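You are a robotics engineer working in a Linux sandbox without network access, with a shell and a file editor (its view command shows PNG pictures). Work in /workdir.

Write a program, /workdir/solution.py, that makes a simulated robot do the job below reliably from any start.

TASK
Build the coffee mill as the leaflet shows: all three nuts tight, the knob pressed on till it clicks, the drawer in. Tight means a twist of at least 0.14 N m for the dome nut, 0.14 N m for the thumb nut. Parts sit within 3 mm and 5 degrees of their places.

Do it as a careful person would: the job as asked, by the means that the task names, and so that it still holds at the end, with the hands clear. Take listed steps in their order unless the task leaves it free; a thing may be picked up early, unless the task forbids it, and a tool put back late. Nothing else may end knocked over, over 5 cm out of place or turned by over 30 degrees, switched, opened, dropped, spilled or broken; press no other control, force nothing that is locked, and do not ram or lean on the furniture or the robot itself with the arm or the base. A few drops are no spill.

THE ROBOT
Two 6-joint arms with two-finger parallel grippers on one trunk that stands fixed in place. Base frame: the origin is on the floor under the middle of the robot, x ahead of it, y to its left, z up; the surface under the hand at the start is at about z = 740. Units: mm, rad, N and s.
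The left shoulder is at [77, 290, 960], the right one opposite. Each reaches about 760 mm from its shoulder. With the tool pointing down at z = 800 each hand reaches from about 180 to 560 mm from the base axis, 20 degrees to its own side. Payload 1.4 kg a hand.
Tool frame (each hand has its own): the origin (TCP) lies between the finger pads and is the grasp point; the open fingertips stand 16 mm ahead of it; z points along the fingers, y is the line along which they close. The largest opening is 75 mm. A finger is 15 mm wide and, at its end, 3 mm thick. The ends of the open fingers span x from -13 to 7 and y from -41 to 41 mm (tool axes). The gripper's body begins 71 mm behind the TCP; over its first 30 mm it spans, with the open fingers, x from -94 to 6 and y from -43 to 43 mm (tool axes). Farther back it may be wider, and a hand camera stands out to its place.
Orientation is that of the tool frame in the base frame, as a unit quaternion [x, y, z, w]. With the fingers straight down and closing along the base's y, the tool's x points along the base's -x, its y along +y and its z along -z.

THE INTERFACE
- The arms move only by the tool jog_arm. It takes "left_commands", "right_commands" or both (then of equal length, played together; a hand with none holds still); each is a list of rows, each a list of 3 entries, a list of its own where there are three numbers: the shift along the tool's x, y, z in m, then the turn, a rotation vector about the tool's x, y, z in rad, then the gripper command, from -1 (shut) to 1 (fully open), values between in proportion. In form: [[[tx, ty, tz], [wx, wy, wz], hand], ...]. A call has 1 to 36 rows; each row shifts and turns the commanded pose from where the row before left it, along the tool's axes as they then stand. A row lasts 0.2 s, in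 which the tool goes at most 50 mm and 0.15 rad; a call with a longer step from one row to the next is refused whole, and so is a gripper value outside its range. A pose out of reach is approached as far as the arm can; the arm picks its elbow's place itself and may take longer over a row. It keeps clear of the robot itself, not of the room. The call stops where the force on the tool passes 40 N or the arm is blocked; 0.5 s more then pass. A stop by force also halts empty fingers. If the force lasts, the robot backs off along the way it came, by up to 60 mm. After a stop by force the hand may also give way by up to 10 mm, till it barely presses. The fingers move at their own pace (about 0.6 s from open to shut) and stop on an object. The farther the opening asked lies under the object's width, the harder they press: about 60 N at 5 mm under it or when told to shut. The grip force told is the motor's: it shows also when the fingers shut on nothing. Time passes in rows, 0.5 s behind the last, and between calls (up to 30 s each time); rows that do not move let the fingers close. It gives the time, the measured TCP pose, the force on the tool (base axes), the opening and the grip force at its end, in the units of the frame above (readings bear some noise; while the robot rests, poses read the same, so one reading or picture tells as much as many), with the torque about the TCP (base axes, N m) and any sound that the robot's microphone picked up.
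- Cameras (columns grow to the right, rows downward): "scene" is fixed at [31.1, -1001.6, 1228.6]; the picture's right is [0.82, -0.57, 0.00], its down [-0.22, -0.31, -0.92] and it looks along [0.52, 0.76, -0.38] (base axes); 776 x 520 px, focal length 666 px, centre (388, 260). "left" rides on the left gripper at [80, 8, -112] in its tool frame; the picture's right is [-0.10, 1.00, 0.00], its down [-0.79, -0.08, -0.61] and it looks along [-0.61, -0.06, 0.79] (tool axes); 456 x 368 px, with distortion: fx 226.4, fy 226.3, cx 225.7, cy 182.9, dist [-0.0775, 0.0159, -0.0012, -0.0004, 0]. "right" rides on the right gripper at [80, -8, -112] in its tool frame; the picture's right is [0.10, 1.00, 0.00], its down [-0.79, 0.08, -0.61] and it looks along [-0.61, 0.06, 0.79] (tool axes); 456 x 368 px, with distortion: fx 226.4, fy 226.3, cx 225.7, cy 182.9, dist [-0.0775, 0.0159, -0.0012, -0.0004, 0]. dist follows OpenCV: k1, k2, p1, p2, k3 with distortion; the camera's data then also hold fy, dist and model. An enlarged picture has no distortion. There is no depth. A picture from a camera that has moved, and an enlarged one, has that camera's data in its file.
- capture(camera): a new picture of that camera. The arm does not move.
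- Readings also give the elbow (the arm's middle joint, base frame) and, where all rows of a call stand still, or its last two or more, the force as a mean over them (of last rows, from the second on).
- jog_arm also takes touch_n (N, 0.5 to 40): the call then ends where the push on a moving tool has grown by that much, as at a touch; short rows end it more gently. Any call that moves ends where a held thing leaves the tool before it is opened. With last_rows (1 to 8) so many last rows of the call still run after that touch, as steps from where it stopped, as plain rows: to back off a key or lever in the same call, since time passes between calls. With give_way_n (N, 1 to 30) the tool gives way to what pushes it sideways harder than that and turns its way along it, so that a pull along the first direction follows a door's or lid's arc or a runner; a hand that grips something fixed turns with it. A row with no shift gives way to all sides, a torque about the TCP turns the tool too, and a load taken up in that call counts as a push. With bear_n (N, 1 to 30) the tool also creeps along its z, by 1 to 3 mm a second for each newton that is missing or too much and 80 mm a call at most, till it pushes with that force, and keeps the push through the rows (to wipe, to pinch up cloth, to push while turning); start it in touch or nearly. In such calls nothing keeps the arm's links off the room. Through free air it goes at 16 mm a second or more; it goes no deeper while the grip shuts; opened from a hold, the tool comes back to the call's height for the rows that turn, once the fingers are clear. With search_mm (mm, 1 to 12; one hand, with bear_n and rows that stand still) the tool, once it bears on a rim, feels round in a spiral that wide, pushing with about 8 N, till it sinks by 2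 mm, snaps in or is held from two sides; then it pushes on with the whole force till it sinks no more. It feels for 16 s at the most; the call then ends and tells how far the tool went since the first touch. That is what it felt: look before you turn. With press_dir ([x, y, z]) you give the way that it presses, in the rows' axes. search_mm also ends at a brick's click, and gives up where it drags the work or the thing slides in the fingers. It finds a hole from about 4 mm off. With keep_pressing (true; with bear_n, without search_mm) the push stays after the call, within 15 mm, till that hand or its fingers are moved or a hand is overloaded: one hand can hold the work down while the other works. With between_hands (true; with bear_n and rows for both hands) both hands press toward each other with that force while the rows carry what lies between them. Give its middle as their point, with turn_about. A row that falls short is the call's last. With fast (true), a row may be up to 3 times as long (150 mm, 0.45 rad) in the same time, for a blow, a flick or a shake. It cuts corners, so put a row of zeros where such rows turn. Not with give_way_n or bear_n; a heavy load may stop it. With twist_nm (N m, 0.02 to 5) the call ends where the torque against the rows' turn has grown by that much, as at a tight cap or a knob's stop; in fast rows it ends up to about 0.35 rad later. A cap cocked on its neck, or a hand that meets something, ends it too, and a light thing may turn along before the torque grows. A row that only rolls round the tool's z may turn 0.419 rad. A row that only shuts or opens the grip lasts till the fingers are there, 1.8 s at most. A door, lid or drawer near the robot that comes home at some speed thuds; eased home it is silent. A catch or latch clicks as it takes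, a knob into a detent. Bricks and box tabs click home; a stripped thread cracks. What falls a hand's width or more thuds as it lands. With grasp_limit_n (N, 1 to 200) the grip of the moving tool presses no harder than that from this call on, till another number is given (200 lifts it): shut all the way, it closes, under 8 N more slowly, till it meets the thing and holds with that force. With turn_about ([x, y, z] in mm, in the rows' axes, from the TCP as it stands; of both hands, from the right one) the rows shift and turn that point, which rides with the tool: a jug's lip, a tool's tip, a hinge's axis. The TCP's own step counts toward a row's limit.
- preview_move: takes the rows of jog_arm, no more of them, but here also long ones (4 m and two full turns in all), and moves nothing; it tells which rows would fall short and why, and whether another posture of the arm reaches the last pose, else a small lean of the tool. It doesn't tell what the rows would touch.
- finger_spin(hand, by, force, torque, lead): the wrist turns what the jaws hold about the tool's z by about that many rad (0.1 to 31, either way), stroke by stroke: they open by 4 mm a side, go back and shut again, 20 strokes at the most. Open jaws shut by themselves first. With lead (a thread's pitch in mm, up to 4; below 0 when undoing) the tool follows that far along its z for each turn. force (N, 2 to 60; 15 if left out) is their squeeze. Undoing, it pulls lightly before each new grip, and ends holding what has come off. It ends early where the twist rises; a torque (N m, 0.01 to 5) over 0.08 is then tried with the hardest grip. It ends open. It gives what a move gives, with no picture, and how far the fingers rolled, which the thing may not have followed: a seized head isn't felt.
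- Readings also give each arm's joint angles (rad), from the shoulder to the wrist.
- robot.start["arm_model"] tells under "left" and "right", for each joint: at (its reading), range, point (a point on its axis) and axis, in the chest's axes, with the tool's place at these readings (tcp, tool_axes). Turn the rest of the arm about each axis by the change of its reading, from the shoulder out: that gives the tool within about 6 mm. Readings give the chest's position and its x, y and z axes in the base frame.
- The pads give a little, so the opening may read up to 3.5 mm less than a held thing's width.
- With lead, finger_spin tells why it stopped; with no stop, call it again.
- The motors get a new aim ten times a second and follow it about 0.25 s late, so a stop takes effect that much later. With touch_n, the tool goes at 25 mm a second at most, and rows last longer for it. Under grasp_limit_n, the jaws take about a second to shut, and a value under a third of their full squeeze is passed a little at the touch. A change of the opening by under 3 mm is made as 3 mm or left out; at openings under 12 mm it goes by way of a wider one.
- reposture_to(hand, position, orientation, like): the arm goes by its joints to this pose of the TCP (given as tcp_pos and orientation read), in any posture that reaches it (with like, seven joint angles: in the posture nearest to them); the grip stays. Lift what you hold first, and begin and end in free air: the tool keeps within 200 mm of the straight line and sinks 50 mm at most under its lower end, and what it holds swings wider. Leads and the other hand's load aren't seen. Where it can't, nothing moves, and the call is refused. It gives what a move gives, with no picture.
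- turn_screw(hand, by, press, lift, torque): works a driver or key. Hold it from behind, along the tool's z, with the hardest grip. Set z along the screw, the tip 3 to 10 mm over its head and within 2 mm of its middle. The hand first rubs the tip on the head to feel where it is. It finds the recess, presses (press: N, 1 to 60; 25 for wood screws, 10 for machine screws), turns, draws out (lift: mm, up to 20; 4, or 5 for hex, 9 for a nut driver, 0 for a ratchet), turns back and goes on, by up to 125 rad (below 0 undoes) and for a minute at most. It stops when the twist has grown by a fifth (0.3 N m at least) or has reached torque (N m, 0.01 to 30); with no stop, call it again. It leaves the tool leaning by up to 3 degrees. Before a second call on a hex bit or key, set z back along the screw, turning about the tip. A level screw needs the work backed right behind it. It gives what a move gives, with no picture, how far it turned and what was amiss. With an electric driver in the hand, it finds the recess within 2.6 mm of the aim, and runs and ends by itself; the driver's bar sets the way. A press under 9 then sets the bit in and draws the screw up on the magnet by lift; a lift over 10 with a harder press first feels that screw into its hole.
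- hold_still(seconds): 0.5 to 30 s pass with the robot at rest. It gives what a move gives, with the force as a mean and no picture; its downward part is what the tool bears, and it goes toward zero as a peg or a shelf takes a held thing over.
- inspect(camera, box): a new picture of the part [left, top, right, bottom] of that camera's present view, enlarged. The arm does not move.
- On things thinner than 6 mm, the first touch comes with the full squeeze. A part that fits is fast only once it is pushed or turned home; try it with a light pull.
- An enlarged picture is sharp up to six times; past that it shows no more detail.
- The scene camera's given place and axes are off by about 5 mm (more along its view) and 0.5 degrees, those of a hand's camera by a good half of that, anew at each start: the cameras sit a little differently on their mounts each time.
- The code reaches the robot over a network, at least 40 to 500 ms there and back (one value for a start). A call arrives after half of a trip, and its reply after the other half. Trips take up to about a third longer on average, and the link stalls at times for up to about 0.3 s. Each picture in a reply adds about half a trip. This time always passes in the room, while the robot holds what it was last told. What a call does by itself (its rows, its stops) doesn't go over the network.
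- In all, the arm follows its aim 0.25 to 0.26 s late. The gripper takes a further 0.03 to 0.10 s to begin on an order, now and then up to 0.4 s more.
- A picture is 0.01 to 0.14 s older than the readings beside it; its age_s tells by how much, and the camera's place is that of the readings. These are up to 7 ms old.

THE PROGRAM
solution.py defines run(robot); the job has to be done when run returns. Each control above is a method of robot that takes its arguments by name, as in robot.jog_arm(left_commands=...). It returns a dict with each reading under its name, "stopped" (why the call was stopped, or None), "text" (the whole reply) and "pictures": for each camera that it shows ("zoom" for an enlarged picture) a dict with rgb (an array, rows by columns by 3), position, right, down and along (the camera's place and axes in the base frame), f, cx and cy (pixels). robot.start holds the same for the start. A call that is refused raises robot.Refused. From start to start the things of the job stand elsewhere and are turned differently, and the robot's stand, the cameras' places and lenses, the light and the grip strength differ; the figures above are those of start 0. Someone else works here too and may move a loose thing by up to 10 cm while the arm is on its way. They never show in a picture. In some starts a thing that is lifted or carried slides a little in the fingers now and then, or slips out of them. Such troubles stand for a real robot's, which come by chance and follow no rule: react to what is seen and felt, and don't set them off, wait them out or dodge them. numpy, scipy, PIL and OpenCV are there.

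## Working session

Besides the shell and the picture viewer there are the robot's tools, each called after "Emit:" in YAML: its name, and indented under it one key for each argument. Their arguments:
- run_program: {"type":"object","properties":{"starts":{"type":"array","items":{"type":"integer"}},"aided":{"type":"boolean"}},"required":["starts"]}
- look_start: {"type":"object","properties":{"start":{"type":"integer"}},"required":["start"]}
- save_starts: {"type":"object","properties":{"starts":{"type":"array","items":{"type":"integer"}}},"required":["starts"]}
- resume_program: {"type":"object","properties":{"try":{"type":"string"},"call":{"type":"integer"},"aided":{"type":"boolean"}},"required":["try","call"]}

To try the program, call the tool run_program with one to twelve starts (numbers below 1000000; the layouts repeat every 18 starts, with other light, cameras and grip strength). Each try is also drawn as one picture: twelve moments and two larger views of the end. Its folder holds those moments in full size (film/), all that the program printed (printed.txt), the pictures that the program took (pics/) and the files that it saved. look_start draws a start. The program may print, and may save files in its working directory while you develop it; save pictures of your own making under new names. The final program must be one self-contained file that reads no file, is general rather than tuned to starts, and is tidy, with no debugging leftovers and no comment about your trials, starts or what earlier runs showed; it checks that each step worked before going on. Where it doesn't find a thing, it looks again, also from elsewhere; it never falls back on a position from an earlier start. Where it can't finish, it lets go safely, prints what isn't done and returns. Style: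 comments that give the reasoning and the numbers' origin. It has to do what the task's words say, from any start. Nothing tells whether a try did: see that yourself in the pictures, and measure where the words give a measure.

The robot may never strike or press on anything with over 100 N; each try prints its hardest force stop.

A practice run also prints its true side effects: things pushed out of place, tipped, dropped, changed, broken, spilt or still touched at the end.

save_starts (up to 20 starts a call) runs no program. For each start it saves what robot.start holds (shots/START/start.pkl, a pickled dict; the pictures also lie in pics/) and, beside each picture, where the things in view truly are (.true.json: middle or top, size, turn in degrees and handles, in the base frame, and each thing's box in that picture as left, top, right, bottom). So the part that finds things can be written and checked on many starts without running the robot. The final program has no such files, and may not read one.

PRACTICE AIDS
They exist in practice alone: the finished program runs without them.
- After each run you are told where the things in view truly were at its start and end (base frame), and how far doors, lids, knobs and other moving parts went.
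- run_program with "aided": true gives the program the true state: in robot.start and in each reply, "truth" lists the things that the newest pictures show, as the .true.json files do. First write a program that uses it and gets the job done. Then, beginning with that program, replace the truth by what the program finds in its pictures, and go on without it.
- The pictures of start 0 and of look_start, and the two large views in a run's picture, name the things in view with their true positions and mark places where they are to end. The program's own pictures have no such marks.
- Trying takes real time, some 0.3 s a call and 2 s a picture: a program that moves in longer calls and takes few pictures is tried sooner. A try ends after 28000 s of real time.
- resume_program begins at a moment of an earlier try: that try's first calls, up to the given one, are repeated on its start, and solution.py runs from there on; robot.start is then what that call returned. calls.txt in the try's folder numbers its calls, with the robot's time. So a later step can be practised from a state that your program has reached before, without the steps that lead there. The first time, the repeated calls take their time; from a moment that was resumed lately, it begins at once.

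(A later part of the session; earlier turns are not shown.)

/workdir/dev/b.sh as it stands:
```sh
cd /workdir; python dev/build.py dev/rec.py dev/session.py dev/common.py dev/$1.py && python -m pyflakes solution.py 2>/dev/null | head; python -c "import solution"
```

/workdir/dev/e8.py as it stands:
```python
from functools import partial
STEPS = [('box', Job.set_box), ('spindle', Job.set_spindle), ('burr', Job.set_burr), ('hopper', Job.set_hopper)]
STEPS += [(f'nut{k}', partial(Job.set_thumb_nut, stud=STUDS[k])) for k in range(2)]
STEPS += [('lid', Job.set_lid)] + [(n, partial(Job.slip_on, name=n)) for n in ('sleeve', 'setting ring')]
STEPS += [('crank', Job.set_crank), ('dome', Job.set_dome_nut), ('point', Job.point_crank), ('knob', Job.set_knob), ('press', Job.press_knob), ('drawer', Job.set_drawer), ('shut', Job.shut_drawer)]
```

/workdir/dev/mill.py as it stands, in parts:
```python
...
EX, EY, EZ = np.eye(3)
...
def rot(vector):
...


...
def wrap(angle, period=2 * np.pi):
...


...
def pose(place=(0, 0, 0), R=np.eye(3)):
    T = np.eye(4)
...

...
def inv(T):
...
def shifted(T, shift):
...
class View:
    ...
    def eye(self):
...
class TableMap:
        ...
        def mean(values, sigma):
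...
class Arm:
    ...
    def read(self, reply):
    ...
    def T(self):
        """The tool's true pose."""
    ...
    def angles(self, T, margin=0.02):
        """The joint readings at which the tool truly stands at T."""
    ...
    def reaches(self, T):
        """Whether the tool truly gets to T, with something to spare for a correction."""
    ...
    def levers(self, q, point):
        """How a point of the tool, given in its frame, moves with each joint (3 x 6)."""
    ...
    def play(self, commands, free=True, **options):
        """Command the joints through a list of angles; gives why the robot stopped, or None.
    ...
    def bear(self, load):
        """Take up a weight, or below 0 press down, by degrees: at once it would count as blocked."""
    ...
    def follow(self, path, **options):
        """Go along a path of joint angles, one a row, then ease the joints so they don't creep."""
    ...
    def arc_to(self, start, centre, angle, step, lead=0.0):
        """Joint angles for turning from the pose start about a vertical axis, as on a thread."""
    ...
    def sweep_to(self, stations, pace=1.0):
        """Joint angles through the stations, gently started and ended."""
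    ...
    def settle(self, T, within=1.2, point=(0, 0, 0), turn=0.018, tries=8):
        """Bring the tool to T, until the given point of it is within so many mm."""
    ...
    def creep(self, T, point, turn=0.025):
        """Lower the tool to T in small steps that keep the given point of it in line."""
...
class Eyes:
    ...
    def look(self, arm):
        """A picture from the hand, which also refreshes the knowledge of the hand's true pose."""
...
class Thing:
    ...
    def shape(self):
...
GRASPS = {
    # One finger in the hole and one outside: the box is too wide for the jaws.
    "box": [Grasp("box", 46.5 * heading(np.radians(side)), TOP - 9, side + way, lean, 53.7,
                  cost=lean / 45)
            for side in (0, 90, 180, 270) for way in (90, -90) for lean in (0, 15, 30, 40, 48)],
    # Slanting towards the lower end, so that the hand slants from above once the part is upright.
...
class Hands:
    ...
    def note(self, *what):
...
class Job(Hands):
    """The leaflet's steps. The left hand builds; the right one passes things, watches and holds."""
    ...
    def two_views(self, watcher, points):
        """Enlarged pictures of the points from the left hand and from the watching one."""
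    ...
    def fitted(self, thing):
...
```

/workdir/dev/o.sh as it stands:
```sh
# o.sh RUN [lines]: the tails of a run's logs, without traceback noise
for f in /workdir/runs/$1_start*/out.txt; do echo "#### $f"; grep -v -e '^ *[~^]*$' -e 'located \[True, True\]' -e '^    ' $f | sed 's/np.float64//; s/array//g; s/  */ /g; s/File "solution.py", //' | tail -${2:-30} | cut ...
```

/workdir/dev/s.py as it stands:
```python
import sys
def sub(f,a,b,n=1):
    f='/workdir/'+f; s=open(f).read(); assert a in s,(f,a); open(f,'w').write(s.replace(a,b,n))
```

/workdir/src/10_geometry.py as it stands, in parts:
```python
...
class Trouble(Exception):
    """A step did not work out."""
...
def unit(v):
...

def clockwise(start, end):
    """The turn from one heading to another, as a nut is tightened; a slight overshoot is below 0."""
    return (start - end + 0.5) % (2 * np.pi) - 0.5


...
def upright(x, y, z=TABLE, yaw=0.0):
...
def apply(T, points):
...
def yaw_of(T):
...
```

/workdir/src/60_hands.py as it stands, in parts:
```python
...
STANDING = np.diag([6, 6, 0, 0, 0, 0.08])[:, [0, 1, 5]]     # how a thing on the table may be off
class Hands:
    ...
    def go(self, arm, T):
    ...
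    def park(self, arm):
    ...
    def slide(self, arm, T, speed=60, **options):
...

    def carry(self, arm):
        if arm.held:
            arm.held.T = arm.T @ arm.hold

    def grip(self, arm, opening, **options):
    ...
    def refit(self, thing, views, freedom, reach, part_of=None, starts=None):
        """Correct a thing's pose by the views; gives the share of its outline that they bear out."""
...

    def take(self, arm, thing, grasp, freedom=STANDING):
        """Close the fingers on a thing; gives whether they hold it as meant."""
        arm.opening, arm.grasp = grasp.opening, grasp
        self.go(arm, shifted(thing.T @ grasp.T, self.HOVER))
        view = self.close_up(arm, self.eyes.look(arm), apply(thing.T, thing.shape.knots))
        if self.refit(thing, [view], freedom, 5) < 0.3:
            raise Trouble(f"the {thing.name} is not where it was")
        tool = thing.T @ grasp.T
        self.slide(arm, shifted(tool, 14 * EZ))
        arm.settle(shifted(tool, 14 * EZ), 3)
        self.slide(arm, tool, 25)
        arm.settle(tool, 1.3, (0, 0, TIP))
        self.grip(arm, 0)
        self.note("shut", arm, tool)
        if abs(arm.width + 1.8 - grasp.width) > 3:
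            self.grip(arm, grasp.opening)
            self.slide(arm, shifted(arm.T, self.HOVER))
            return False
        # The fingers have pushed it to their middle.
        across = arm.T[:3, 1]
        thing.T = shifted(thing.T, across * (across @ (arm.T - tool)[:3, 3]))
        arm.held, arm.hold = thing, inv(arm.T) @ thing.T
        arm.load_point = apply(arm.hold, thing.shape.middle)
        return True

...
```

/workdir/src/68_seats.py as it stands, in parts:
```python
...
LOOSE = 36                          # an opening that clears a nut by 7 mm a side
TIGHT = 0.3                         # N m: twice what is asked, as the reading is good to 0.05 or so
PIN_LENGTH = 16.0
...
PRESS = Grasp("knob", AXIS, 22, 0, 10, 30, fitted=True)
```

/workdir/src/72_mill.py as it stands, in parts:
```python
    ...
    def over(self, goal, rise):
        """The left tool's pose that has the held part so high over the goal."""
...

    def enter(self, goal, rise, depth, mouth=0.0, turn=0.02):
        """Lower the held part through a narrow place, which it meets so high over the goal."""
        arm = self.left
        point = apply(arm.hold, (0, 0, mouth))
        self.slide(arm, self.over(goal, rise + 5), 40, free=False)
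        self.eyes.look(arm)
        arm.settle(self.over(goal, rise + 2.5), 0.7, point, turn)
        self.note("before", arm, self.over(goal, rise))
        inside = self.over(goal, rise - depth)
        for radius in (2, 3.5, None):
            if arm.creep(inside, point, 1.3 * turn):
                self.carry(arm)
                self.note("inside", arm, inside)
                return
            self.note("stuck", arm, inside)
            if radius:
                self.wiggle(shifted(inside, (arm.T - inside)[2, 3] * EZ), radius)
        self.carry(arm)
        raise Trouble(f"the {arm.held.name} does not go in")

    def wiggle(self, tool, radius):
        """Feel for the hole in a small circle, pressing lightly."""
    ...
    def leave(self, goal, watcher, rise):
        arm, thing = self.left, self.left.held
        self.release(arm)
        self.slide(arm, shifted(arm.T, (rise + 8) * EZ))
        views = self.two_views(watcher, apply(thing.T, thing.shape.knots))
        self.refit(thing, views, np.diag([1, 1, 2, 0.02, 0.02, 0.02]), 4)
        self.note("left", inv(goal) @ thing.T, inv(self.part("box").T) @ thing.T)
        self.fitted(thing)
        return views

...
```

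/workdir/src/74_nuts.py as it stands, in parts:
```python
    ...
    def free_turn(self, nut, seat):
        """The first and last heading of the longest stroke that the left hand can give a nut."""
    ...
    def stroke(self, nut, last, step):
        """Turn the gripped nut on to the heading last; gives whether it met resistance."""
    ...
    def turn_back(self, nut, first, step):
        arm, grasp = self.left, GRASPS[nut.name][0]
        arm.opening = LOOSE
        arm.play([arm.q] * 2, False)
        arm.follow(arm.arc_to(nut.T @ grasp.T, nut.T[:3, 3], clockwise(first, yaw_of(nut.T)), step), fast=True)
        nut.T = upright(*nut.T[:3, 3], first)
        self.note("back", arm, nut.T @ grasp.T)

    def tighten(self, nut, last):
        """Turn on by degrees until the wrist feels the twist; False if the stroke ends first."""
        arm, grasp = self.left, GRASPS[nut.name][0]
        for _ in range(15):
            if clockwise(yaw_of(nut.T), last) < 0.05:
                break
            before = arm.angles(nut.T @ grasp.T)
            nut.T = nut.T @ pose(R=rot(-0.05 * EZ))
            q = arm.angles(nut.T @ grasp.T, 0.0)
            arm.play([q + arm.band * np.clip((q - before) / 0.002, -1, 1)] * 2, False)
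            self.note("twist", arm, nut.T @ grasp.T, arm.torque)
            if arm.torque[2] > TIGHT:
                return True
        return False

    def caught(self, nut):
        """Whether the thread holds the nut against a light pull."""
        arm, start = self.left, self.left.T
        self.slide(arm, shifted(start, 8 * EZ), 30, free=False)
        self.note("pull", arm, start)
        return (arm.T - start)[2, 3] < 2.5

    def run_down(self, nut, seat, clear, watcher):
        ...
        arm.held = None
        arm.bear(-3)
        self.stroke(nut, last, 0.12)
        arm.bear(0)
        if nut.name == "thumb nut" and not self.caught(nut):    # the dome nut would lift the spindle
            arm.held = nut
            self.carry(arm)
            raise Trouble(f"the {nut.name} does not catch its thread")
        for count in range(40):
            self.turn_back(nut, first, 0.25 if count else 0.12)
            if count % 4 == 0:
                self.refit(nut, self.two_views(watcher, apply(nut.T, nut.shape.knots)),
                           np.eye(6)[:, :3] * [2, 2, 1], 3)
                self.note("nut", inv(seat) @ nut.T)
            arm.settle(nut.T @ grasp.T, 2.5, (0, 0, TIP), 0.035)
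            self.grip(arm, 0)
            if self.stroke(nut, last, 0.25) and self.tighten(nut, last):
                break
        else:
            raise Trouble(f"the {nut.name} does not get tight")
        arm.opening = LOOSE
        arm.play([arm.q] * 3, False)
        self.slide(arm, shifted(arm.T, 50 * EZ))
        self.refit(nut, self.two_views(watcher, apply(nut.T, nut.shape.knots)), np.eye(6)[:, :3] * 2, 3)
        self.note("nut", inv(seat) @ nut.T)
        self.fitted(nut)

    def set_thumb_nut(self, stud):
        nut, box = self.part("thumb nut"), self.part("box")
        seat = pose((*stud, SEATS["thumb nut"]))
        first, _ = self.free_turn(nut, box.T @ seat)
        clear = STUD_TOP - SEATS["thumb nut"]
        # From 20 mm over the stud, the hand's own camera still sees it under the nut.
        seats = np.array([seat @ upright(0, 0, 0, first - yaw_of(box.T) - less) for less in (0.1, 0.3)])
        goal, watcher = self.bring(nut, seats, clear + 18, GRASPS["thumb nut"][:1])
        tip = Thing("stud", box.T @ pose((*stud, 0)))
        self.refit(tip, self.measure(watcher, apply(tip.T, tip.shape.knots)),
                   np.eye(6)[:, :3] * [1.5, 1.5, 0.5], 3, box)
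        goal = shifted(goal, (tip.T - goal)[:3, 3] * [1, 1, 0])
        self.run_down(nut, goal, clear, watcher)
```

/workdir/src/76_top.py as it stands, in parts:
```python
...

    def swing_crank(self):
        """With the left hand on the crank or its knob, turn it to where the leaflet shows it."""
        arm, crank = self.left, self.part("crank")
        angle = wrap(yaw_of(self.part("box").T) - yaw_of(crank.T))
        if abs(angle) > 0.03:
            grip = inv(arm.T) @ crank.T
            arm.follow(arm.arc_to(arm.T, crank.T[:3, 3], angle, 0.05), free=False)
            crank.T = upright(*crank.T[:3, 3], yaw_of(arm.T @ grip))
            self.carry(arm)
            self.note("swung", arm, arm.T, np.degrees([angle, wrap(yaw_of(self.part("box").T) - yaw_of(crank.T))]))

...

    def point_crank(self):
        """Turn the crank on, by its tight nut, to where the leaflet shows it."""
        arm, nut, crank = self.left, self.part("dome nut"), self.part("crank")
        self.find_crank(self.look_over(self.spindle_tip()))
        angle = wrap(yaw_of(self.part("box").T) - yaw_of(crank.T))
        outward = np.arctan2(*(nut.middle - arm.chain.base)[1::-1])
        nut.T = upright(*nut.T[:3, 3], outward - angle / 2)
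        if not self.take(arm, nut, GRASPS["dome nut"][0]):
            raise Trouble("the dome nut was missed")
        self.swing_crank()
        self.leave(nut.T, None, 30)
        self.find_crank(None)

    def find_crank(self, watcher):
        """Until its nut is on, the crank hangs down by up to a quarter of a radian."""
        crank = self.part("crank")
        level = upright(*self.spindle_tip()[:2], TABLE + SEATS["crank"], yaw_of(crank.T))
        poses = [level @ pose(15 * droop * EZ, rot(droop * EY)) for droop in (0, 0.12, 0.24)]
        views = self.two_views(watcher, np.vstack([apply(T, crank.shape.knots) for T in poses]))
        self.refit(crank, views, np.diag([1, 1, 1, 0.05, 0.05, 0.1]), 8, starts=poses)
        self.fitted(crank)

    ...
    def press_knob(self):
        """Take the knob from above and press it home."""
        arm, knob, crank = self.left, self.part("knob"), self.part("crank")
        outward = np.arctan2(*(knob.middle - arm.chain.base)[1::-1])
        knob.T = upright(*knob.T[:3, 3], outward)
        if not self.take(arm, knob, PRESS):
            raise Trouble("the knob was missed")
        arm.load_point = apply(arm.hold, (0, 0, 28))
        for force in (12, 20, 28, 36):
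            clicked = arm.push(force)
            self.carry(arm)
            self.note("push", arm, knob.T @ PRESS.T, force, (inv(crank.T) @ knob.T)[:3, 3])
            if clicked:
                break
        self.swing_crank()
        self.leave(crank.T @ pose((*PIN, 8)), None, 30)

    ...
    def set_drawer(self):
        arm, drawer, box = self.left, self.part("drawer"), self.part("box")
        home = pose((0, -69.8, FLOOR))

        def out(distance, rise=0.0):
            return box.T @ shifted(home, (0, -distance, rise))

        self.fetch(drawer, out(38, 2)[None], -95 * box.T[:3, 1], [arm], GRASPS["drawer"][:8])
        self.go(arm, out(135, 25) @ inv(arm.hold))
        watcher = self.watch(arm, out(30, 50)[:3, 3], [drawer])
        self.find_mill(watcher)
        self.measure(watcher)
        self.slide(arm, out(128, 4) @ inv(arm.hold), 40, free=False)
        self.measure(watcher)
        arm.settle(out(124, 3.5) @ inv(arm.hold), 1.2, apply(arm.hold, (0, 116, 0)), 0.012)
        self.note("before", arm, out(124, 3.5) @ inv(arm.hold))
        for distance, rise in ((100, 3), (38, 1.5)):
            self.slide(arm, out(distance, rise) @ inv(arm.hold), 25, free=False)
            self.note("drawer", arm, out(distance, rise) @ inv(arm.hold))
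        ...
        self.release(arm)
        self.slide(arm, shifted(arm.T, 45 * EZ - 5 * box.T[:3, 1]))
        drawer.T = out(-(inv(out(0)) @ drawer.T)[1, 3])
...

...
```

```bash
cd /workdir; sh dev/o.sh 034 250 170 | tail -n +18 | grep -v -e ' back ' 
```

```text
[843 1227s] refit crank 0.69 [ 0.19 -0.88 3.26 6.69 -13.62 -0.69] at [ 349.94 93.92 913.98 -154. 14.91] snap 10
[843 1227s] steady 31 11
[847 1238s] shut right [-0.76 4.16 -0.36 -0.01 0. 0.06] F [ 0. -0.7 0.9] w 4.9 
[848 1242s] level right [-1.18 0.93 0.54 0.52 -0.29 0.31] F [-0.5 -1.3 -0.8] w 4.9 [-1.32 1.53 1.36 0.52 -0.29 0.31]
[848 1242s] range [ 19.91 -80.09]
[852 1248s] before left [0.19 0.13 3.14 0.1 0. 0.03] F [ 1.2 -0.6 1. ] w 18.9 
[860 1256s] stuck left [ 0.15 -0.55 0.75 0.12 0.55 0.12] F [-0.1 -0.1 1. ] w 18.9 
[868 1267s] inside left [ 0.33 -0.64 0.45 -0.23 -0.1 0.11] F [ 1.6 -0.5 2.4] w 18.6 
[871 1272s] stroke left [ 0.13 -2.95 -0.04 -0.9 -0.11 -0. ] F [ 2. -2.4 3.4] w 18.4 [ 0.05 -0.01 0.03] 97.32265818733443
[876 1280s] located [True]
[877 1280s] refit dome nut 0.82 [ 0.85 -0.55 -0.77 0. 0. 0. ] at [351.02 95.45 923.6 19.91 0. ] snap 12
[877 1280s] nut [ 0.98 -0.25 4.3 38.19 0. ]
[879 1285s] stroke left [-0.56 -0.54 -0.13 -0.42 0.21 -0. ] F [ 2. -1.8 1.1] w 19.2 [0.03 0.02 0.07] 99.01196540201181
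[883 1294s] stroke left [-0.36 -1.14 -0.29 -0.58 0.03 -0. ] F [ 2.6 -3.3 1.3] w 19.4 [0.01 0.06 0.03] 98.79570994898064
[887 1303s] stroke left [-0.19 -1.71 -0.93 -0.47 -0.04 -0. ] F [ 1.1 -1.5 0.9] w 19.4 [-0.04 -0.09 0.05] 98.8281672791429
[891 1311s] stroke left [-0.42 -1.03 -0.37 -0.39 -0.2 0. ] F [ 1.8 -3.6 1.4] w 18.9 [ 0.04 -0.07 0.03] 98.77072798760835
[894 1315s] located [True]
[895 1315s] refit dome nut 0.85 [ 0.17 -0.38 1.03 0. 0. 0. ] at [351.19 95.07 923.54 19.91 0. ] snap 13
[895 1315s] nut [ 1.26 -0.56 4.24 38.19 0. ]
[897 1321s] stroke left [-0.26 -0.83 -0.86 -0.5 0.12 -0. ] F [ 2.1 -2.4 0.1] w 18.4 [-0.01 -0.05 0.05] 98.85402190823042
[901 1330s] stroke left [-0.59 -0.45 -1.13 -0.17 0.18 -0. ] F [ 1.8 -2.7 0. ] w 18.9 [ 0.02 -0.04 0.04] 99.36711890864038
[905 1339s] stroke left [-0.66 -0.96 0.76 -0.55 -0.1 -0. ] F [ 2.2 -3.3 1.6] w 19.4 [-0.01 0.08 0.08] 98.86740714222765
[909 1348s] stroke left [-0.43 -0.47 -0.96 -0.37 0.15 -0. ] F [ 1.9 -2.8 0. ] w 19.4 [-0.04 -0.1 0.03] 98.77172450913216
[912 1352s] located [True]
[913 1352s] refit dome nut 0.85 [ 0.12 -0.1 0.57 0. 0. 0. ] at [351.31 94.97 923.01 19.91 0. ] snap 14
[913 1352s] nut [ 1.41 -0.62 3.71 38.19 0. ]
[915 1357s] stroke left [-0.63 -1.44 -0.71 -0.44 -0.09 0. ] F [ 1.6 -2.2 0.6] w 19.2 [-0.02 -0.02 0.11] 99.06921429424354
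[919 1367s] stroke left [-0.83 -0.83 0.61 -0.21 0.14 -0. ] F [ 1.2 -1.6 0.7] w 18.4 [ 0.05 -0.06 0.04] 99.04624160287065
[923 1376s] stroke left [-0.99 -0.09 -0.42 -0.32 0.15 -0. ] F [ 1.9 -2.8 2.3] w 18.4 [ 0.03 -0.05 0.06] 99.10303590752946
[927 1384s] stroke left [-0.66 -0.45 -0.15 -0.6 0.12 -0. ] F [ 1.8 -3.3 1.2] w 19.2 [-0.02 0.01 0.06] 98.74827192063806
[930 1388s] located [True]
[931 1388s] refit dome nut 0.84 [-0.38 0.05 0.08 0. 0. 0. ] at [350.94 95.02 921.99 19.91 0. ] snap 15
[931 1388s] nut [ 1.04 -0.69 2.69 38.19 0. ]
[933 1394s] stroke left [-0.19 -0.5 -0.33 -0.56 0.04 -0. ] F [ 1.9 -3.2 1.3] w 19.4 [-0.01 0. 0.02] 99.51986650579536
[937 1404s] stroke left [-0.3 -0.53 0.32 -0.5 0.03 -0. ] F [ 1.5 -4.1 1.5] w 19.4 [0. 0.04 0.04] 99.3685849970412
[941 1413s] stroke left [-0.33 -0.98 -1.06 -0.35 -0.11 0. ] F [ 2.6 -2.1 -0.4] w 18.9 [-0.02 -0.09 0.04] 98.89365765044701
[945 1422s] stroke left [-0.16 -0.34 0.37 -0.49 -0.01 -0. ] F [ 1.6 -2.5 1.8] w 18.4 [-0.09 -0.04 0.06] 98.78112754673926
[948 1426s] located [True]
[949 1426s] refit dome nut 0.82 [0.14 0.24 0.16 0. 0. 0. ] at [351.07 95.26 921.04 19.91 0. ] snap 16
[949 1426s] nut [ 1.09 -0.42 1.74 38.19 0. ]
[951 1432s] stroke left [-1.14 0.19 -1.43 -0.55 -0.03 -0. ] F [ 1.3 -0.5 0.6] w 18.6 [-0.02 0.03 0.06] 99.21728186200251
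[955 1441s] stroke left [-0.37 -0.65 0.55 -0.54 0. -0. ] F [ 0.9 -2.4 0.8] w 19.4 [ 0.02 -0.05 0.03] 98.65852823105331
[959 1450s] stroke left [-0.89 -0.97 0.45 -0.55 -0.17 0. ] F [ 1.4 -2.8 1.2] w 19.4 [ 0.06 -0.01 0.01] 99.51216985992018
[963 1459s] stroke left [-0.79 -0.95 -0.89 -0.48 -0.15 0. ] F [ 1.4 -2.1 1.7] w 19.2 [ 0.03 -0.01 0.07] 99.00407469725346
[966 1463s] located [True]
[967 1463s] refit dome nut 0.82 [-0.48 -0.13 0.09 0. 0. 0. ] at [350.6 95.13 920.03 19.91 0. ] snap 17
[967 1463s] nut [ 0.68 -0.69 0.73 38.19 0. ]
[969 1469s] stroke left [-0.5 -0.88 -0.9 -0.5 -0.21 0. ] F [ 2.2 -3.2 0.8] w 18.4 [ 0.12 -0.06 0.08] 98.90979055244811
[973 1477s] stroke left [ 0.01 0.15 0.01 -0.05 0.15 0. ] F [1.3 0.1 0.4] w 18.4 stopped in row 6 (left hand): the torque grew by the amount asked; the commanded pose is n
[974 1478s] twist left [-1.29 -0.93 -0.01 -0.04 0.14 3.3 ] F [ 2.2 -1.6 0.4] w 18.4 [-0.06 0.05 0.05]
[975 1479s] twist left [-1.38 -0.77 -0.06 -0.06 0.18 4.37] F [ 2.3 -1.6 1.5] w 18.4 [ 0.02 -0.05 0.16]
[976 1480s] twist left [-1.35 -0.73 -0.07 -0.08 0.09 4.38] F [ 3.1 -2.5 1.6] w 18.4 [0.09 0.05 0.2 ]
[977 1481s] twist left [-1.38 -0.87 -0.04 -0.05 0.07 4.39] F [ 4. -2.3 1.5] w 18.4 [0.04 0.04 0.18]
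[978 1482s] twist left [-1.3 -0.89 -0.17 -0.08 0.03 4.26] F [ 3.7 -1.3 1.4] w 18.4 [0.06 0.08 0.18]
[979 1483s] twist left [-1.16 -1.15 -0.17 -0.03 0.05 4.38] F [ 2.5 -1.3 0.8] w 18.4 [ 0.05 -0.03 0.18]
[980 1484s] twist left [-1.15 -1.26 -0.28 -0.14 -0.01 4.46] F [ 2.1 -1.8 2.2] w 18.4 [0.13 0. 0.19]
[981 1485s] twist left [-1.05 -1.41 -0.28 -0.07 0.04 4.5 ] F [ 1.4 -1.6 1.2] w 18.4 [ 0. -0.1 0.23]
[982 1486s] twist left [-0.89 -1.42 -0.23 -0.18 -0.08 4.45] F [ 2.8 -2.4 1. ] w 18.4 [ 0.05 -0.02 0.21]
[983 1487s] twist left [-0.84 -1.37 -0.26 -0.1 -0.12 4.63] F [ 3. -2. 2.4] w 18.4 [ 0.03 -0.05 0.18]
[984 1488s] twist left [-0.88 -1.47 -0.24 -0.24 -0.18 4.61] F [ 1.9 -0.6 1.3] w 18.4 [ 0. -0.05 0.2 ]
[985 1489s] twist left [-0.83 -1.44 -0.25 -0.25 -0.17 4.61] F [ 2. -1.4 1.3] w 18.4 [ 0.03 -0.07 0.23]
[986 1490s] twist left [-0.92 -1.4 -0.33 -0.26 -0.22 4.51] F [ 2.7 -2.5 1.2] w 18.4 [ 0.07 -0.01 0.23]
[987 1492s] twist left [-0.81 -1.48 -0.37 -0.34 -0.12 4.59] F [ 3.3 -2.3 1.9] w 18.4 [ 0.09 -0.04 0.19]
[993 1501s] stroke left [ 2.35 0.89 0.74 0.2 0.28 -0. ] F [2.7 0.1 3. ] w 18.1 stopped in row 4 (left hand): the torque grew by the amount asked; the commanded pose is no
[994 1502s] twist left [ 1.26 -0.8 0.64 0.25 0.35 3.05] F [1.5 1.1 2.8] w 18.1 [-0.1 -0.05 0.04]
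[995 1503s] twist left [ 1.13 -0.71 0.64 0.1 0.3 4.6 ] F [-0.3 -0.1 3.3] w 18.1 [0.13 0.01 0.22]
[996 1504s] twist left [ 0.92 -0.67 0.66 -0.11 0.11 4.89] F [0. 0. 3.5] w 18.1 [0.23 0.12 0.2 ]
[997 1505s] twist left [ 0.51 -0.69 0.82 -0.12 -0.04 4.94] F [0.1 0.7 1.2] w 18.1 [0.18 0.15 0.19]
[998 1506s] twist left [ 0.64 -0.94 0.88 -0.17 -0.03 4.76] F [-1.9 0.8 0.6] w 18.1 [0.12 0.03 0.21]
[999 1507s] twist left [ 0.35 -0.97 0.87 -0.22 -0.19 4.79] F [-1.2 1.1 0.8] w 18.1 [0.17 0.15 0.23]
[1000 1508s] twist left [ 0.49 -1.19 0.87 -0.28 -0.17 4.68] F [-2.5 0.6 1.1] w 18.1 [0.14 0.01 0.24]
[1001 1509s] twist left [ 0.47 -1.29 0.87 -0.32 -0.15 4.57] F [-2.3 0.2 0.3] w 18.1 [0.19 0.05 0.22]
[1002 1510s] twist left [ 0.24 -1.27 0.81 -0.39 -0.22 5.02] F [-1.9 0.1 0.4] w 18.1 [0.25 0.07 0.22]
[1003 1511s] twist left [ 0.15 -1.31 0.86 -0.45 -0.42 5.03] F [-1.5 0.3 0.7] w 18.1 [0.22 0.14 0.27]
[1004 1512s] twist left [ 0.57 -1.68 0.76 -0.45 -0.26 4.79] F [-2.6 0.1 0.9] w 18.1 [0.14 0. 0.24]
[1005 1513s] twist left [ 0.55 -1.92 0.73 -0.47 -0.23 4.82] F [-3.1 1.4 1.5] w 18.1 [0.13 0.02 0.26]
[1006 1514s] twist left [ 0.55 -2.11 0.88 -0.49 -0.26 4.75] F [-2.7 0.8 0.1] w 18.1 [0.14 0.02 0.25]
[1007 1515s] twist left [ 0.38 -2.2 0.93 -0.55 -0.31 4.66] F [-2. 0.5 0.1] w 18.1 [0.19 0.08 0.24]
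[1008 1516s] twist left [ 0.44 -2.37 0.9 -0.6 -0.42 6.26] F [-0.9 -0.2 0.2] w 18.1 [0.24 0.01 0.47]
Traceback (most recent call last):
millmod.Trouble: a pose is out of the left arm's reach
```

```bash
cd /workdir; python - <<'E'
import sys; sys.path.insert(0,'dev')
from s import sub
sub('src/60_hands.py','''    def carry(self, arm):''','''    def rise(self, arm, height):
        """Straight up as far as the arm gets, and on from there with the shoulder alone."""
        start = arm.T
        part = next((part for part in (1, 0.7, 0.4) if arm.reaches(shifted(start, part * height * EZ))), 0)
        if part:
            self.slide(arm, shifted(start, part * height * EZ), free=arm.held is None)
        if part < 1:
            rest = (1 - part) * height / arm.levers(arm.q, (0, 0, 0))[2, 1]
            arm.follow(arm.sweep_to([arm.q + np.eye(6)[1] * rest], 0.4))
            self.carry(arm)

    def carry(self, arm):''')
sub('src/74_nuts.py','self.slide(arm, shifted(arm.T, 50 * EZ))','self.rise(arm, 45)')
sub('src/72_mill.py','self.slide(arm, shifted(arm.T, (rise + 8) * EZ))','self.rise(arm, rise + 8)')
sub('src/60_hands.py','''            self.slide(arm, shifted(arm.T, self.HOVER))
            return False''','''            self.rise(arm, self.HOVER[2])
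            return False''')
sub('src/60_hands.py','''        self.slide(arm, shifted(arm.T, self.HOVER))
        wide''','''        self.rise(arm, self.HOVER[2])
        wide''')
sub('src/76_top.py','''        self.slide(arm, shifted(arm.T, 45 * EZ - 5 * box.T[:3, 1]))''','''        self.rise(arm, 45)''')
E
sh dev/b.sh e8
```

```text
(no output)
```

Emit:
resume_program:
  try: "033_start7"
  call: 802
  aided: true

```text
start 7: the program ran to its end; ended at 1280 s after 77 calls; force stops 0; side effects: cm crank is still touched; cm acorn is still touched; picture: runs/035_start7/film.png
truly, at the start (base frame, mm): mill box middle [542.0, 114.0, 792.0], turned -156.0 degrees; burr spindle middle [321.0, 416.0, 749.0], turned 124.0 degrees; ring burr middle [317.0, 269.0, 756.0], turned 11.0 degrees; mill hopper middle [566.0, 450.0, 771.0], turned 81.0 degrees; hopper lid middle [363.0, 526.0, 748.0], turned 166.0 degrees; spacer sleeve middle [488.0, 302.0, 746.0], turned 36.0 degrees; grind setting ring middle [374.0, -39.0, 744.0], turned 65.0 degrees; mill crank middle [412.0, -155.0, 752.0], turned 141.0 degrees; grounds drawer middle [569.0, -87.0, 760.0], turned -93.0 degrees; thumb nut middle [382.0, 119.0, 746.0], turned 59.0 degrees; thumb nut middle [337.0, 132.0, 746.0], turned 69.0 degrees; dome nut middle [302.0, -209.0, 749.0], turned 65.0 degrees; crank knob middle [389.0, -268.0, 753.0], turned 171.0 degrees
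truly, at the end (base frame, mm): mill box middle [349.0, 92.0, 792.0], turned -172.0 degrees; burr spindle middle [350.0, 92.0, 859.0], turned 116.0 degrees; ring burr middle [349.0, 92.0, 824.0], turned -128.0 degrees; mill hopper middle [350.0, 92.0, 860.0], turned 53.0 degrees; hopper lid middle [350.0, 91.0, 881.0], turned 38.0 degrees; spacer sleeve middle [350.0, 92.0, 897.0], turned -7.0 degrees; grind setting ring middle [350.0, 92.0, 907.0], turned 22.0 degrees; mill crank middle [311.0, 76.0, 923.0], turned -157.0 degrees; grounds drawer middle [569.0, -87.0, 760.0], turned -93.0 degrees; thumb nut middle [303.0, 31.0, 842.0], turned -14.0 degrees; thumb nut middle [395.0, 153.0, 842.0], turned -167.0 degrees; dome nut middle [350.0, 93.0, 934.0], turned 129.0 degrees; crank knob middle [389.0, -268.0, 753.0], turned 171.0 degrees
```

```bash
cd /workdir; sh dev/o.sh 035 250 170 | tail -n +18 | grep -v -e ' back ' -e ' stroke ' -e 'dome nut 0' -e located 
```

```text
[843 1226s] refit crank 0.69 [ 0.35 -0.82 3.01 6.59 -13.61 -0.65] at [ 349.91 93.86 913.73 -153.98 14.85] snap 10
[843 1226s] steady 31 11
[847 1238s] shut right [-0.23 4.84 1.07 0.13 -0.1 0.02] F [-1.1 -0.1 0.2] w 4.9 
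[848 1242s] level right [-1.93 1.26 0.58 0.13 0.19 0.32] F [-1.1 -0.5 0.3] w 4.9 [-2.25 1.74 0.43 0.13 0.19 0.32]
[848 1242s] range [ 20.02 -79.98]
[853 1249s] before left [ 0.33 -0.11 3.05 0.15 0.3 0.32] F [-0.3 -0.6 -0.4] w 18.1 
[863 1259s] stuck left [ 0.45 -1.39 1.18 0.02 0.83 0.46] F [ 0.4 -0.5 0.2] w 18.1 
[871 1269s] stuck left [ 0.49 -1.07 0.89 -0.38 0.34 0.15] F [-0.1 -1. 1.1] w 18.1 
[879 1280s] stuck left [ 0.26 -1.51 1.16 -0.4 0.36 0.07] F [-1.1 0.2 -0.5] w 18.1 
Traceback (most recent call last):
millmod.Trouble: the dome nut does not go in
```

```bash
cd /workdir; python - <<'E'
import sys; sys.path.insert(0,'dev')
from s import sub
s=open('src/74_nuts.py').read()
a=s.index('    def caught'); b=s.index('        for count in range(40):')
s=s[:a]+'''    def caught(self):
        """Whether the thread holds the nut against a light tug aside."""
        arm, start = self.left, self.left.T
        tug = 9 * start[:3, 1] + 3 * EZ
        self.slide(arm, shifted(start, tug), 30, free=False)
        self.note("tug", arm, start)
        return (arm.T - start)[:3, 3] @ unit(tug) < 4.5

    def start_nut(self, seat, clear, first, last):
        """Set the held nut on the tip of its thread, which is so long, and turn it till it catches."""
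        arm, nut = self.left, self.left.held
        seat = upright(*seat[:3, 3], first - 0.05)
        for radius in (1.2, 2.2, 3.2):
            arm.follow(arm.arc_to(arm.T, nut.T[:3, 3], -clockwise(yaw_of(nut.T), first - 0.05, 3), 0.12))
            self.line_up(seat, clear)
            arm.creep(self.over(seat, clear - 0.5), arm.hold[:3, 3])
            self.note("on tip", arm, self.over(seat, clear))
            self.wiggle(arm.T, radius)
            self.carry(arm)
            self.note("wiggled", arm, self.over(seat, clear))
            nut.T = upright(*nut.T[:3, 3], yaw_of(nut.T))
            arm.held = None
            arm.bear(-3)
            self.stroke(nut, last, 0.12)
            arm.bear(0)
            if self.caught():
                return
            arm.held = nut
            self.rise(arm, 10)
        raise Trouble(f"the {nut.name} does not catch its thread")

    def run_down(self, nut, seat, clear, watcher):
        """Screw on the nut, which the left hand holds over its thread."""
        arm, grasp = self.left, GRASPS[nut.name][0]
        first, last = self.free_turn(nut, seat)
        self.note("range", np.degrees([first, last]))
        self.start_nut(seat, clear, first, last)
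'''+s[b:]
open('src/74_nuts.py','w').write(s)
sub('src/10_geometry.py','''def clockwise(start, end):
    """The turn from one heading to another, as a nut is tightened; a slight overshoot is below 0."""
    return (start - end + 0.5) % (2 * np.pi) - 0.5''','''def clockwise(start, end, back=0.5):
    """The turn from one heading to another, as a nut is tightened, or up to so far back."""
    return (start - end + back) % (2 * np.pi) - back''')
sub('src/74_nuts.py','''-clockwise(yaw_of(nut.T), first - 0.05, 3)''','''clockwise(first - 0.05, yaw_of(nut.T), 1.5)''')
sub('src/72_mill.py','''    def enter(self, goal, rise, depth, mouth=0.0, turn=0.02):
        """Lower the held part through a narrow place, which it meets so high over the goal."""
        arm = self.left
        point = apply(arm.hold, (0, 0, mouth))
        self.slide(arm, self.over(goal, rise + 5), 40, free=False)
        self.eyes.look(arm)
        arm.settle(self.over(goal, rise + 2.5), 0.7, point, turn)
        self.note("before", arm, self.over(goal, rise))
''','''    def line_up(self, goal, rise, mouth=0.0, turn=0.02):
        arm = self.left
        self.slide(arm, self.over(goal, rise + 5), 40, free=False)
        self.eyes.look(arm)
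        arm.settle(self.over(goal, rise + 2.5), 0.7, apply(arm.hold, (0, 0, mouth)), turn)
        self.note("before", arm, self.over(goal, rise))

    def enter(self, goal, rise, depth, mouth=0.0, turn=0.02):
        """Lower the held part through a narrow place, which it meets so high over the goal."""
        arm = self.left
        point = apply(arm.hold, (0, 0, mouth))
        self.line_up(goal, rise, mouth, turn)
''')
E
sh dev/b.sh e8
```

```text
(no output)
```

Emit:
resume_program:
  try: "033_start7"
  call: 802
  aided: true

```text
start 7: the program ran to its end; ended at 1547 s after 225 calls; force stops 0; side effects: none; picture: runs/036_start7/film.png
truly, at the start (base frame, mm): mill box middle [542.0, 114.0, 792.0], turned -156.0 degrees; burr spindle middle [321.0, 416.0, 749.0], turned 124.0 degrees; ring burr middle [317.0, 269.0, 756.0], turned 11.0 degrees; mill hopper middle [566.0, 450.0, 771.0], turned 81.0 degrees; hopper lid middle [363.0, 526.0, 748.0], turned 166.0 degrees; spacer sleeve middle [488.0, 302.0, 746.0], turned 36.0 degrees; grind setting ring middle [374.0, -39.0, 744.0], turned 65.0 degrees; mill crank middle [412.0, -155.0, 752.0], turned 141.0 degrees; grounds drawer middle [569.0, -87.0, 760.0], turned -93.0 degrees; thumb nut middle [382.0, 119.0, 746.0], turned 59.0 degrees; thumb nut middle [337.0, 132.0, 746.0], turned 69.0 degrees; dome nut middle [302.0, -209.0, 749.0], turned 65.0 degrees; crank knob middle [389.0, -268.0, 753.0], turned 171.0 degrees
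truly, at the end (base frame, mm): mill box middle [350.0, 92.0, 792.0], turned -172.0 degrees; ring burr middle [350.0, 92.0, 824.0], turned -128.0 degrees; mill hopper middle [350.0, 92.0, 860.0], turned 53.0 degrees; hopper lid middle [350.0, 92.0, 881.0], turned 38.0 degrees; spacer sleeve middle [350.0, 91.0, 897.0], turned -7.0 degrees; grind setting ring middle [350.0, 91.0, 907.0], turned 21.0 degrees; mill crank middle [310.0, 76.0, 922.0], turned -160.0 degrees; grounds drawer middle [569.0, -87.0, 760.0], turned -93.0 degrees; thumb nut middle [303.0, 31.0, 842.0], turned -14.0 degrees; thumb nut middle [396.0, 153.0, 842.0], turned -167.0 degrees; dome nut middle [349.0, 91.0, 928.0], turned -26.0 degrees; crank knob middle [389.0, -268.0, 753.0], turned 171.0 degrees
```

```bash
cd /workdir; sh dev/o.sh 036 250 170 | tail -n +18 | grep -v -e ' back ' -e ' stroke ' -e 'dome nut 0' -e located 
```

```text
[845 1229s] refit crank 0.71 [ 0.15 -0.92 3.34 6.81 -13.62 -0.66] at [ 349.81 93.95 914.05 -153.99 14.97] snap 10
[845 1229s] steady 31 11
[849 1240s] shut right [ 0.18 3.26 -0.63 0.07 0.02 0.09] F [ 0.4 -0.3 0.7] w 4.9 
[850 1244s] level right [-2.26 1.21 0.42 0.28 -0.18 0.54] F [-1.1 -0.4 -0.6] w 4.9 [-2.63 2.02 0.89 0.28 -0.18 0.54]
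[850 1244s] range [ 19.97 -80.03]
[859 1256s] before left [ 0.19 -0.23 2.45 -0.36 0.41 0.22] F [ 1.2 -0.3 -0.3] w 18.4 
[865 1262s] on tip left [ 0.76 -0.61 0.47 -0.3 0.58 0.25] F [0.1 0.3 0.7] w 18.4 
[868 1267s] wiggled left [ 0.97 -0.51 0.44 -0.47 0.24 0.35] F [ 0.2 0.1 -0.5] w 18.4 
[874 1277s] tug left [ 1.91 0.12 0.15 0.11 1.29 -0.22] F [-4.7 1.1 -2.8] w 18.1 
[878 1282s] nut [ 1.65 -1.01 5.88 38.25 0. ]
[896 1318s] nut [ 1.14 -1.24 5.18 38.25 0. ]
[914 1354s] nut [ 1.16 -1.35 4.06 38.25 0. ]
[932 1389s] nut [ 1.06 -1.49 2.98 38.25 0. ]
[950 1426s] nut [ 1.84 -0.95 1.16 38.25 0. ]
[968 1464s] nut [ 1.13 -1.09 0.13 38.25 0. ]
[971 1470s] twist left [-1.06 -1.22 -0.74 -0.09 -0.2 3.76] F [ 0.9 -1.4 0.2] w 18.4 [ 0.03 -0.01 0.05]
[972 1471s] twist left [-0.75 -1.28 -0.73 -0.1 -0.16 4.6 ] F [ 1. -1.8 -0.4] w 18.4 [ 0.02 -0.16 0.13]
[973 1472s] twist left [-0.57 -1.31 -0.77 -0.18 -0.07 4.39] F [ 2.6 -1.9 -0.1] w 18.4 [ 0.06 -0.18 0.14]
[974 1473s] twist left [-0.37 -1.51 -0.71 -0.07 0.09 4.69] F [ 1. -1.3 -0.2] w 18.4 [-0.03 -0.25 0.12]
[975 1474s] twist left [-0.29 -1.54 -0.78 -0.17 -0.02 4.13] F [ 2.5 -1.4 0.4] w 18.4 [ 0.05 -0.13 0.14]
[976 1475s] twist left [-0.78 -1.61 -0.88 -0.18 -0.13 4.32] F [ 2.9 -1.9 1.3] w 18.4 [0.09 0.05 0.11]
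[985 1488s] twist left [-0.48 -1.76 0.83 -0.14 -0.24 3.89] F [ 2. -0.9 2.1] w 18.1 [-0.04 0.03 0.04]
[986 1489s] twist left [-0.43 -1.69 0.82 -0.27 -0.22 5.03] F [ 3.3 -1.6 1.4] w 18.1 [0.01 0.01 0.18]
[987 1490s] twist left [-0.4 -1.76 0.83 -0.4 -0.21 5.03] F [ 2.6 -1.9 1.6] w 18.1 [0.09 0.01 0.14]
[988 1492s] twist left [-0.39 -1.78 0.8 -0.44 -0.23 4.91] F [ 2.3 -2.3 0.8] w 18.1 [ 0.14 -0.01 0.15]
[989 1493s] twist left [-0.49 -1.89 0.68 -0.56 -0.34 4.98] F [ 3.2 -2.7 1.5] w 18.1 [0.09 0.01 0.22]
[990 1494s] twist left [-0.51 -2.16 0.61 -0.56 -0.32 4.86] F [ 2.5 -1.8 0.8] w 18.1 [ 0.08 -0.01 0.16]
[991 1495s] twist left [-0.59 -2.17 0.54 -0.53 -0.29 4.97] F [ 2.9 -1.7 1.2] w 18.1 [ 0.04 -0.02 0.23]
[992 1496s] twist left [-0.64 -2.31 0.64 -0.58 -0.31 5.1 ] F [ 3. -2.5 2.7] w 18.1 [0.05 0. 0.23]
[993 1497s] twist left [-0.57 -2.34 0.67 -0.56 -0.32 5.18] F [ 2.8 -2. 3.3] w 18.1 [0.04 0. 0.19]
[994 1498s] twist left [-0.54 -2.38 0.65 -0.63 -0.32 5.29] F [ 3. -2.2 2.5] w 18.1 [0.07 0.03 0.2 ]
[995 1499s] twist left [-0.62 -2.44 0.66 -0.65 -0.37 5.25] F [ 3.7 -2.1 2.3] w 18.1 [0.03 0.03 0.2 ]
[996 1500s] twist left [-0.67 -2.31 0.66 -0.63 -0.34 5.1 ] F [ 1.7 -1.4 0.5] w 18.1 [0.05 0.06 0.22]
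[997 1501s] twist left [-0.69 -2.45 0.7 -0.72 -0.38 5.16] F [ 2.7 -1.3 1.8] w 18.1 [0.07 0.06 0.21]
[1004 1512s] twist left [-0.94 -3.14 0.64 -0.59 -0.73 4.32] F [ 0.1 -1. -2.6] w 18.4 [ 0.09 -0.01 0.2 ]
[1005 1513s] twist left [-0.62 -3.74 0.58 -0.8 -0.7 6.21] F [-0.3 -2.5 -0.6] w 18.4 [ 0.23 -0.12 0.42]
[1010 1518s] nut [ 1.51 -1.45 -0.48 -42.52 0. ]
== checkpoint dome: call 1015 t=1524.8 cpu=12
[1022 1539s] refit box 0.62 [ 0.12 -0.18 0. 0. 0. -0.14] at [ 349.5 94.1 740. -172.33 0. ] snap 19
[1026 1539s] refit crank 0.68 [-0.56 -0.84 -2.7 -6.19 12.97 -5.75] at [ 349.36 92.93 911.36 -159.82 0.83] snap 21
Traceback (most recent call last):
millmod.Trouble: a pose is out of the left arm's reach
```

```bash
cd /workdir; python - <<'E'
import sys; sys.path.insert(0,'dev')
from s import sub
s=open('src/74_nuts.py').read()
a=s.index('        else:\n            raise Trouble(f"the {nut.name} does not get tight")'); b=s.index('    def set_thumb_nut')
s=s[:a]+'''        raise Trouble(f"the {nut.name} does not get tight")

    def leave_nut(self, nut, seat, watcher):
        arm = self.left
        arm.opening = LOOSE
        arm.play([arm.q] * 3, False)
        self.rise(arm, 35)
        self.refit(nut, self.two_views(watcher, apply(nut.T, nut.shape.knots)), np.eye(6)[:, :3] * 2, 3)
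        self.note("nut", inv(seat) @ nut.T)
        self.fitted(nut)

'''+s[b:]
s=s.replace('''self.tighten(nut, last):
                break
''','''self.tighten(nut, last):
                return
''')
s=s.replace('''        self.run_down(nut, goal, clear, watcher)''','''        self.run_down(nut, goal, clear, watcher)
        self.leave_nut(nut, goal, watcher)''')
s=s.replace('''        for _ in range(15):
            if clockwise(yaw_of(nut.T), last) < 0.05:
                break
            before = arm.angles(nut.T @ grasp.T)
            nut.T = nut.T @ pose(R=rot(-0.05 * EZ))
''','''        while clockwise(yaw_of(nut.T), last) > 0.05:
            before = arm.angles(nut.T @ grasp.T)
            # Once the nut is hard down, the twist grows by 4 N m for each radian of the command.
            nut.T = nut.T @ pose(R=rot(-EZ * np.clip((1.3 * TIGHT - arm.torque[2]) / 4, 0.03, 0.08)))
''')
open('src/74_nuts.py','w').write(s)
sub('src/68_seats.py','TIGHT = 0.3  ','TIGHT = 0.36 ')
s=open('src/76_top.py').read()
a=s.index('\n    def point_crank'); b=s.index('    def find_crank')
s=s[:a]+'''        self.park(self.right)
        # By its tight nut the crank is turned on to where the leaflet shows it.
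        self.turn_back(nut, np.mean(self.free_turn(nut, in_line)) - self.crank_error() / 2, 0.25)
        self.grip(self.left, 0)
        self.swing_crank()
        self.leave_nut(nut, in_line, None)
        self.fitted(crank)

'''+s[b:]
s=s.replace('''    def swing_crank(self):
        """With the left hand on the crank or its knob, turn it to where the leaflet shows it."""
        arm, crank = self.left, self.part("crank")
        angle = wrap(yaw_of(self.part("box").T) - yaw_of(crank.T))
''','''    def crank_error(self):
        """The turn that would bring the crank to where the leaflet shows it."""
        return wrap(yaw_of(self.part("box").T) - yaw_of(self.part("crank").T))

    def swing_crank(self):
        """With the left hand on the crank's nut or knob."""
        arm, crank, angle = self.left, self.part("crank"), self.crank_error()
''')
open('src/76_top.py','w').write(s)
sub('src/74_nuts.py','clockwise(first, yaw_of(nut.T)), step)','clockwise(first, yaw_of(nut.T), 1.5), step)')
sub('dev/e8.py',"('point', Job.point_crank), ","")
sub('src/60_hands.py','''    def take(self, arm, thing, grasp, freedom=STANDING):''','''    def take(self, arm, thing, grasp, hover=HOVER, freedom=STANDING):''')
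sub('src/60_hands.py','''        self.go(arm, shifted(thing.T @ grasp.T, self.HOVER))
        view''','''        self.go(arm, shifted(thing.T @ grasp.T, hover))
        view''')
sub('src/76_top.py','self.take(arm, knob, PRESS)','self.take(arm, knob, PRESS, 27 * EZ)')
E
sh dev/b.sh e8; grep -n "checkpoint" runs/036_start7/out.txt
```

```text
118:== checkpoint dome: call 1015 t=1524.8 cpu=12
125:    f(job); checkpoint(job, n)
```

Emit:
resume_program:
  try: "036_start7"
  call: 1015
  aided: true

```text
start 7: the program ran to its end; ended at 1762 s after 164 calls; force stops 0; side effects: cm drawer is still touched; picture: runs/037_start7/film.png
truly, at the start (base frame, mm): mill box middle [542.0, 114.0, 792.0], turned -156.0 degrees; burr spindle middle [321.0, 416.0, 749.0], turned 124.0 degrees; ring burr middle [317.0, 269.0, 756.0], turned 11.0 degrees; mill hopper middle [566.0, 450.0, 771.0], turned 81.0 degrees; hopper lid middle [363.0, 526.0, 748.0], turned 166.0 degrees; spacer sleeve middle [488.0, 302.0, 746.0], turned 36.0 degrees; grind setting ring middle [374.0, -39.0, 744.0], turned 65.0 degrees; mill crank middle [412.0, -155.0, 752.0], turned 141.0 degrees; grounds drawer middle [569.0, -87.0, 760.0], turned -93.0 degrees; thumb nut middle [382.0, 119.0, 746.0], turned 59.0 degrees; thumb nut middle [337.0, 132.0, 746.0], turned 69.0 degrees; dome nut middle [302.0, -209.0, 749.0], turned 65.0 degrees; crank knob middle [389.0, -268.0, 753.0], turned 171.0 degrees
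truly, at the end (base frame, mm): mill box middle [350.0, 66.0, 792.0], turned -160.0 degrees; ring burr middle [350.0, 66.0, 824.0], turned -116.0 degrees; mill hopper middle [350.0, 66.0, 860.0], turned 65.0 degrees; hopper lid middle [350.0, 66.0, 881.0], turned 49.0 degrees; grind setting ring middle [350.0, 66.0, 907.0], turned 22.0 degrees; mill crank middle [309.0, 51.0, 922.0], turned -160.0 degrees; grounds drawer middle [319.0, 188.0, 773.0], turned -177.0 degrees; thumb nut middle [317.0, -3.0, 842.0], turned -1.0 degrees; thumb nut middle [382.0, 135.0, 842.0], turned -154.0 degrees; dome nut middle [349.0, 65.0, 928.0], turned -26.0 degrees; crank knob middle [269.0, 36.0, 937.0], turned -138.0 degrees
```

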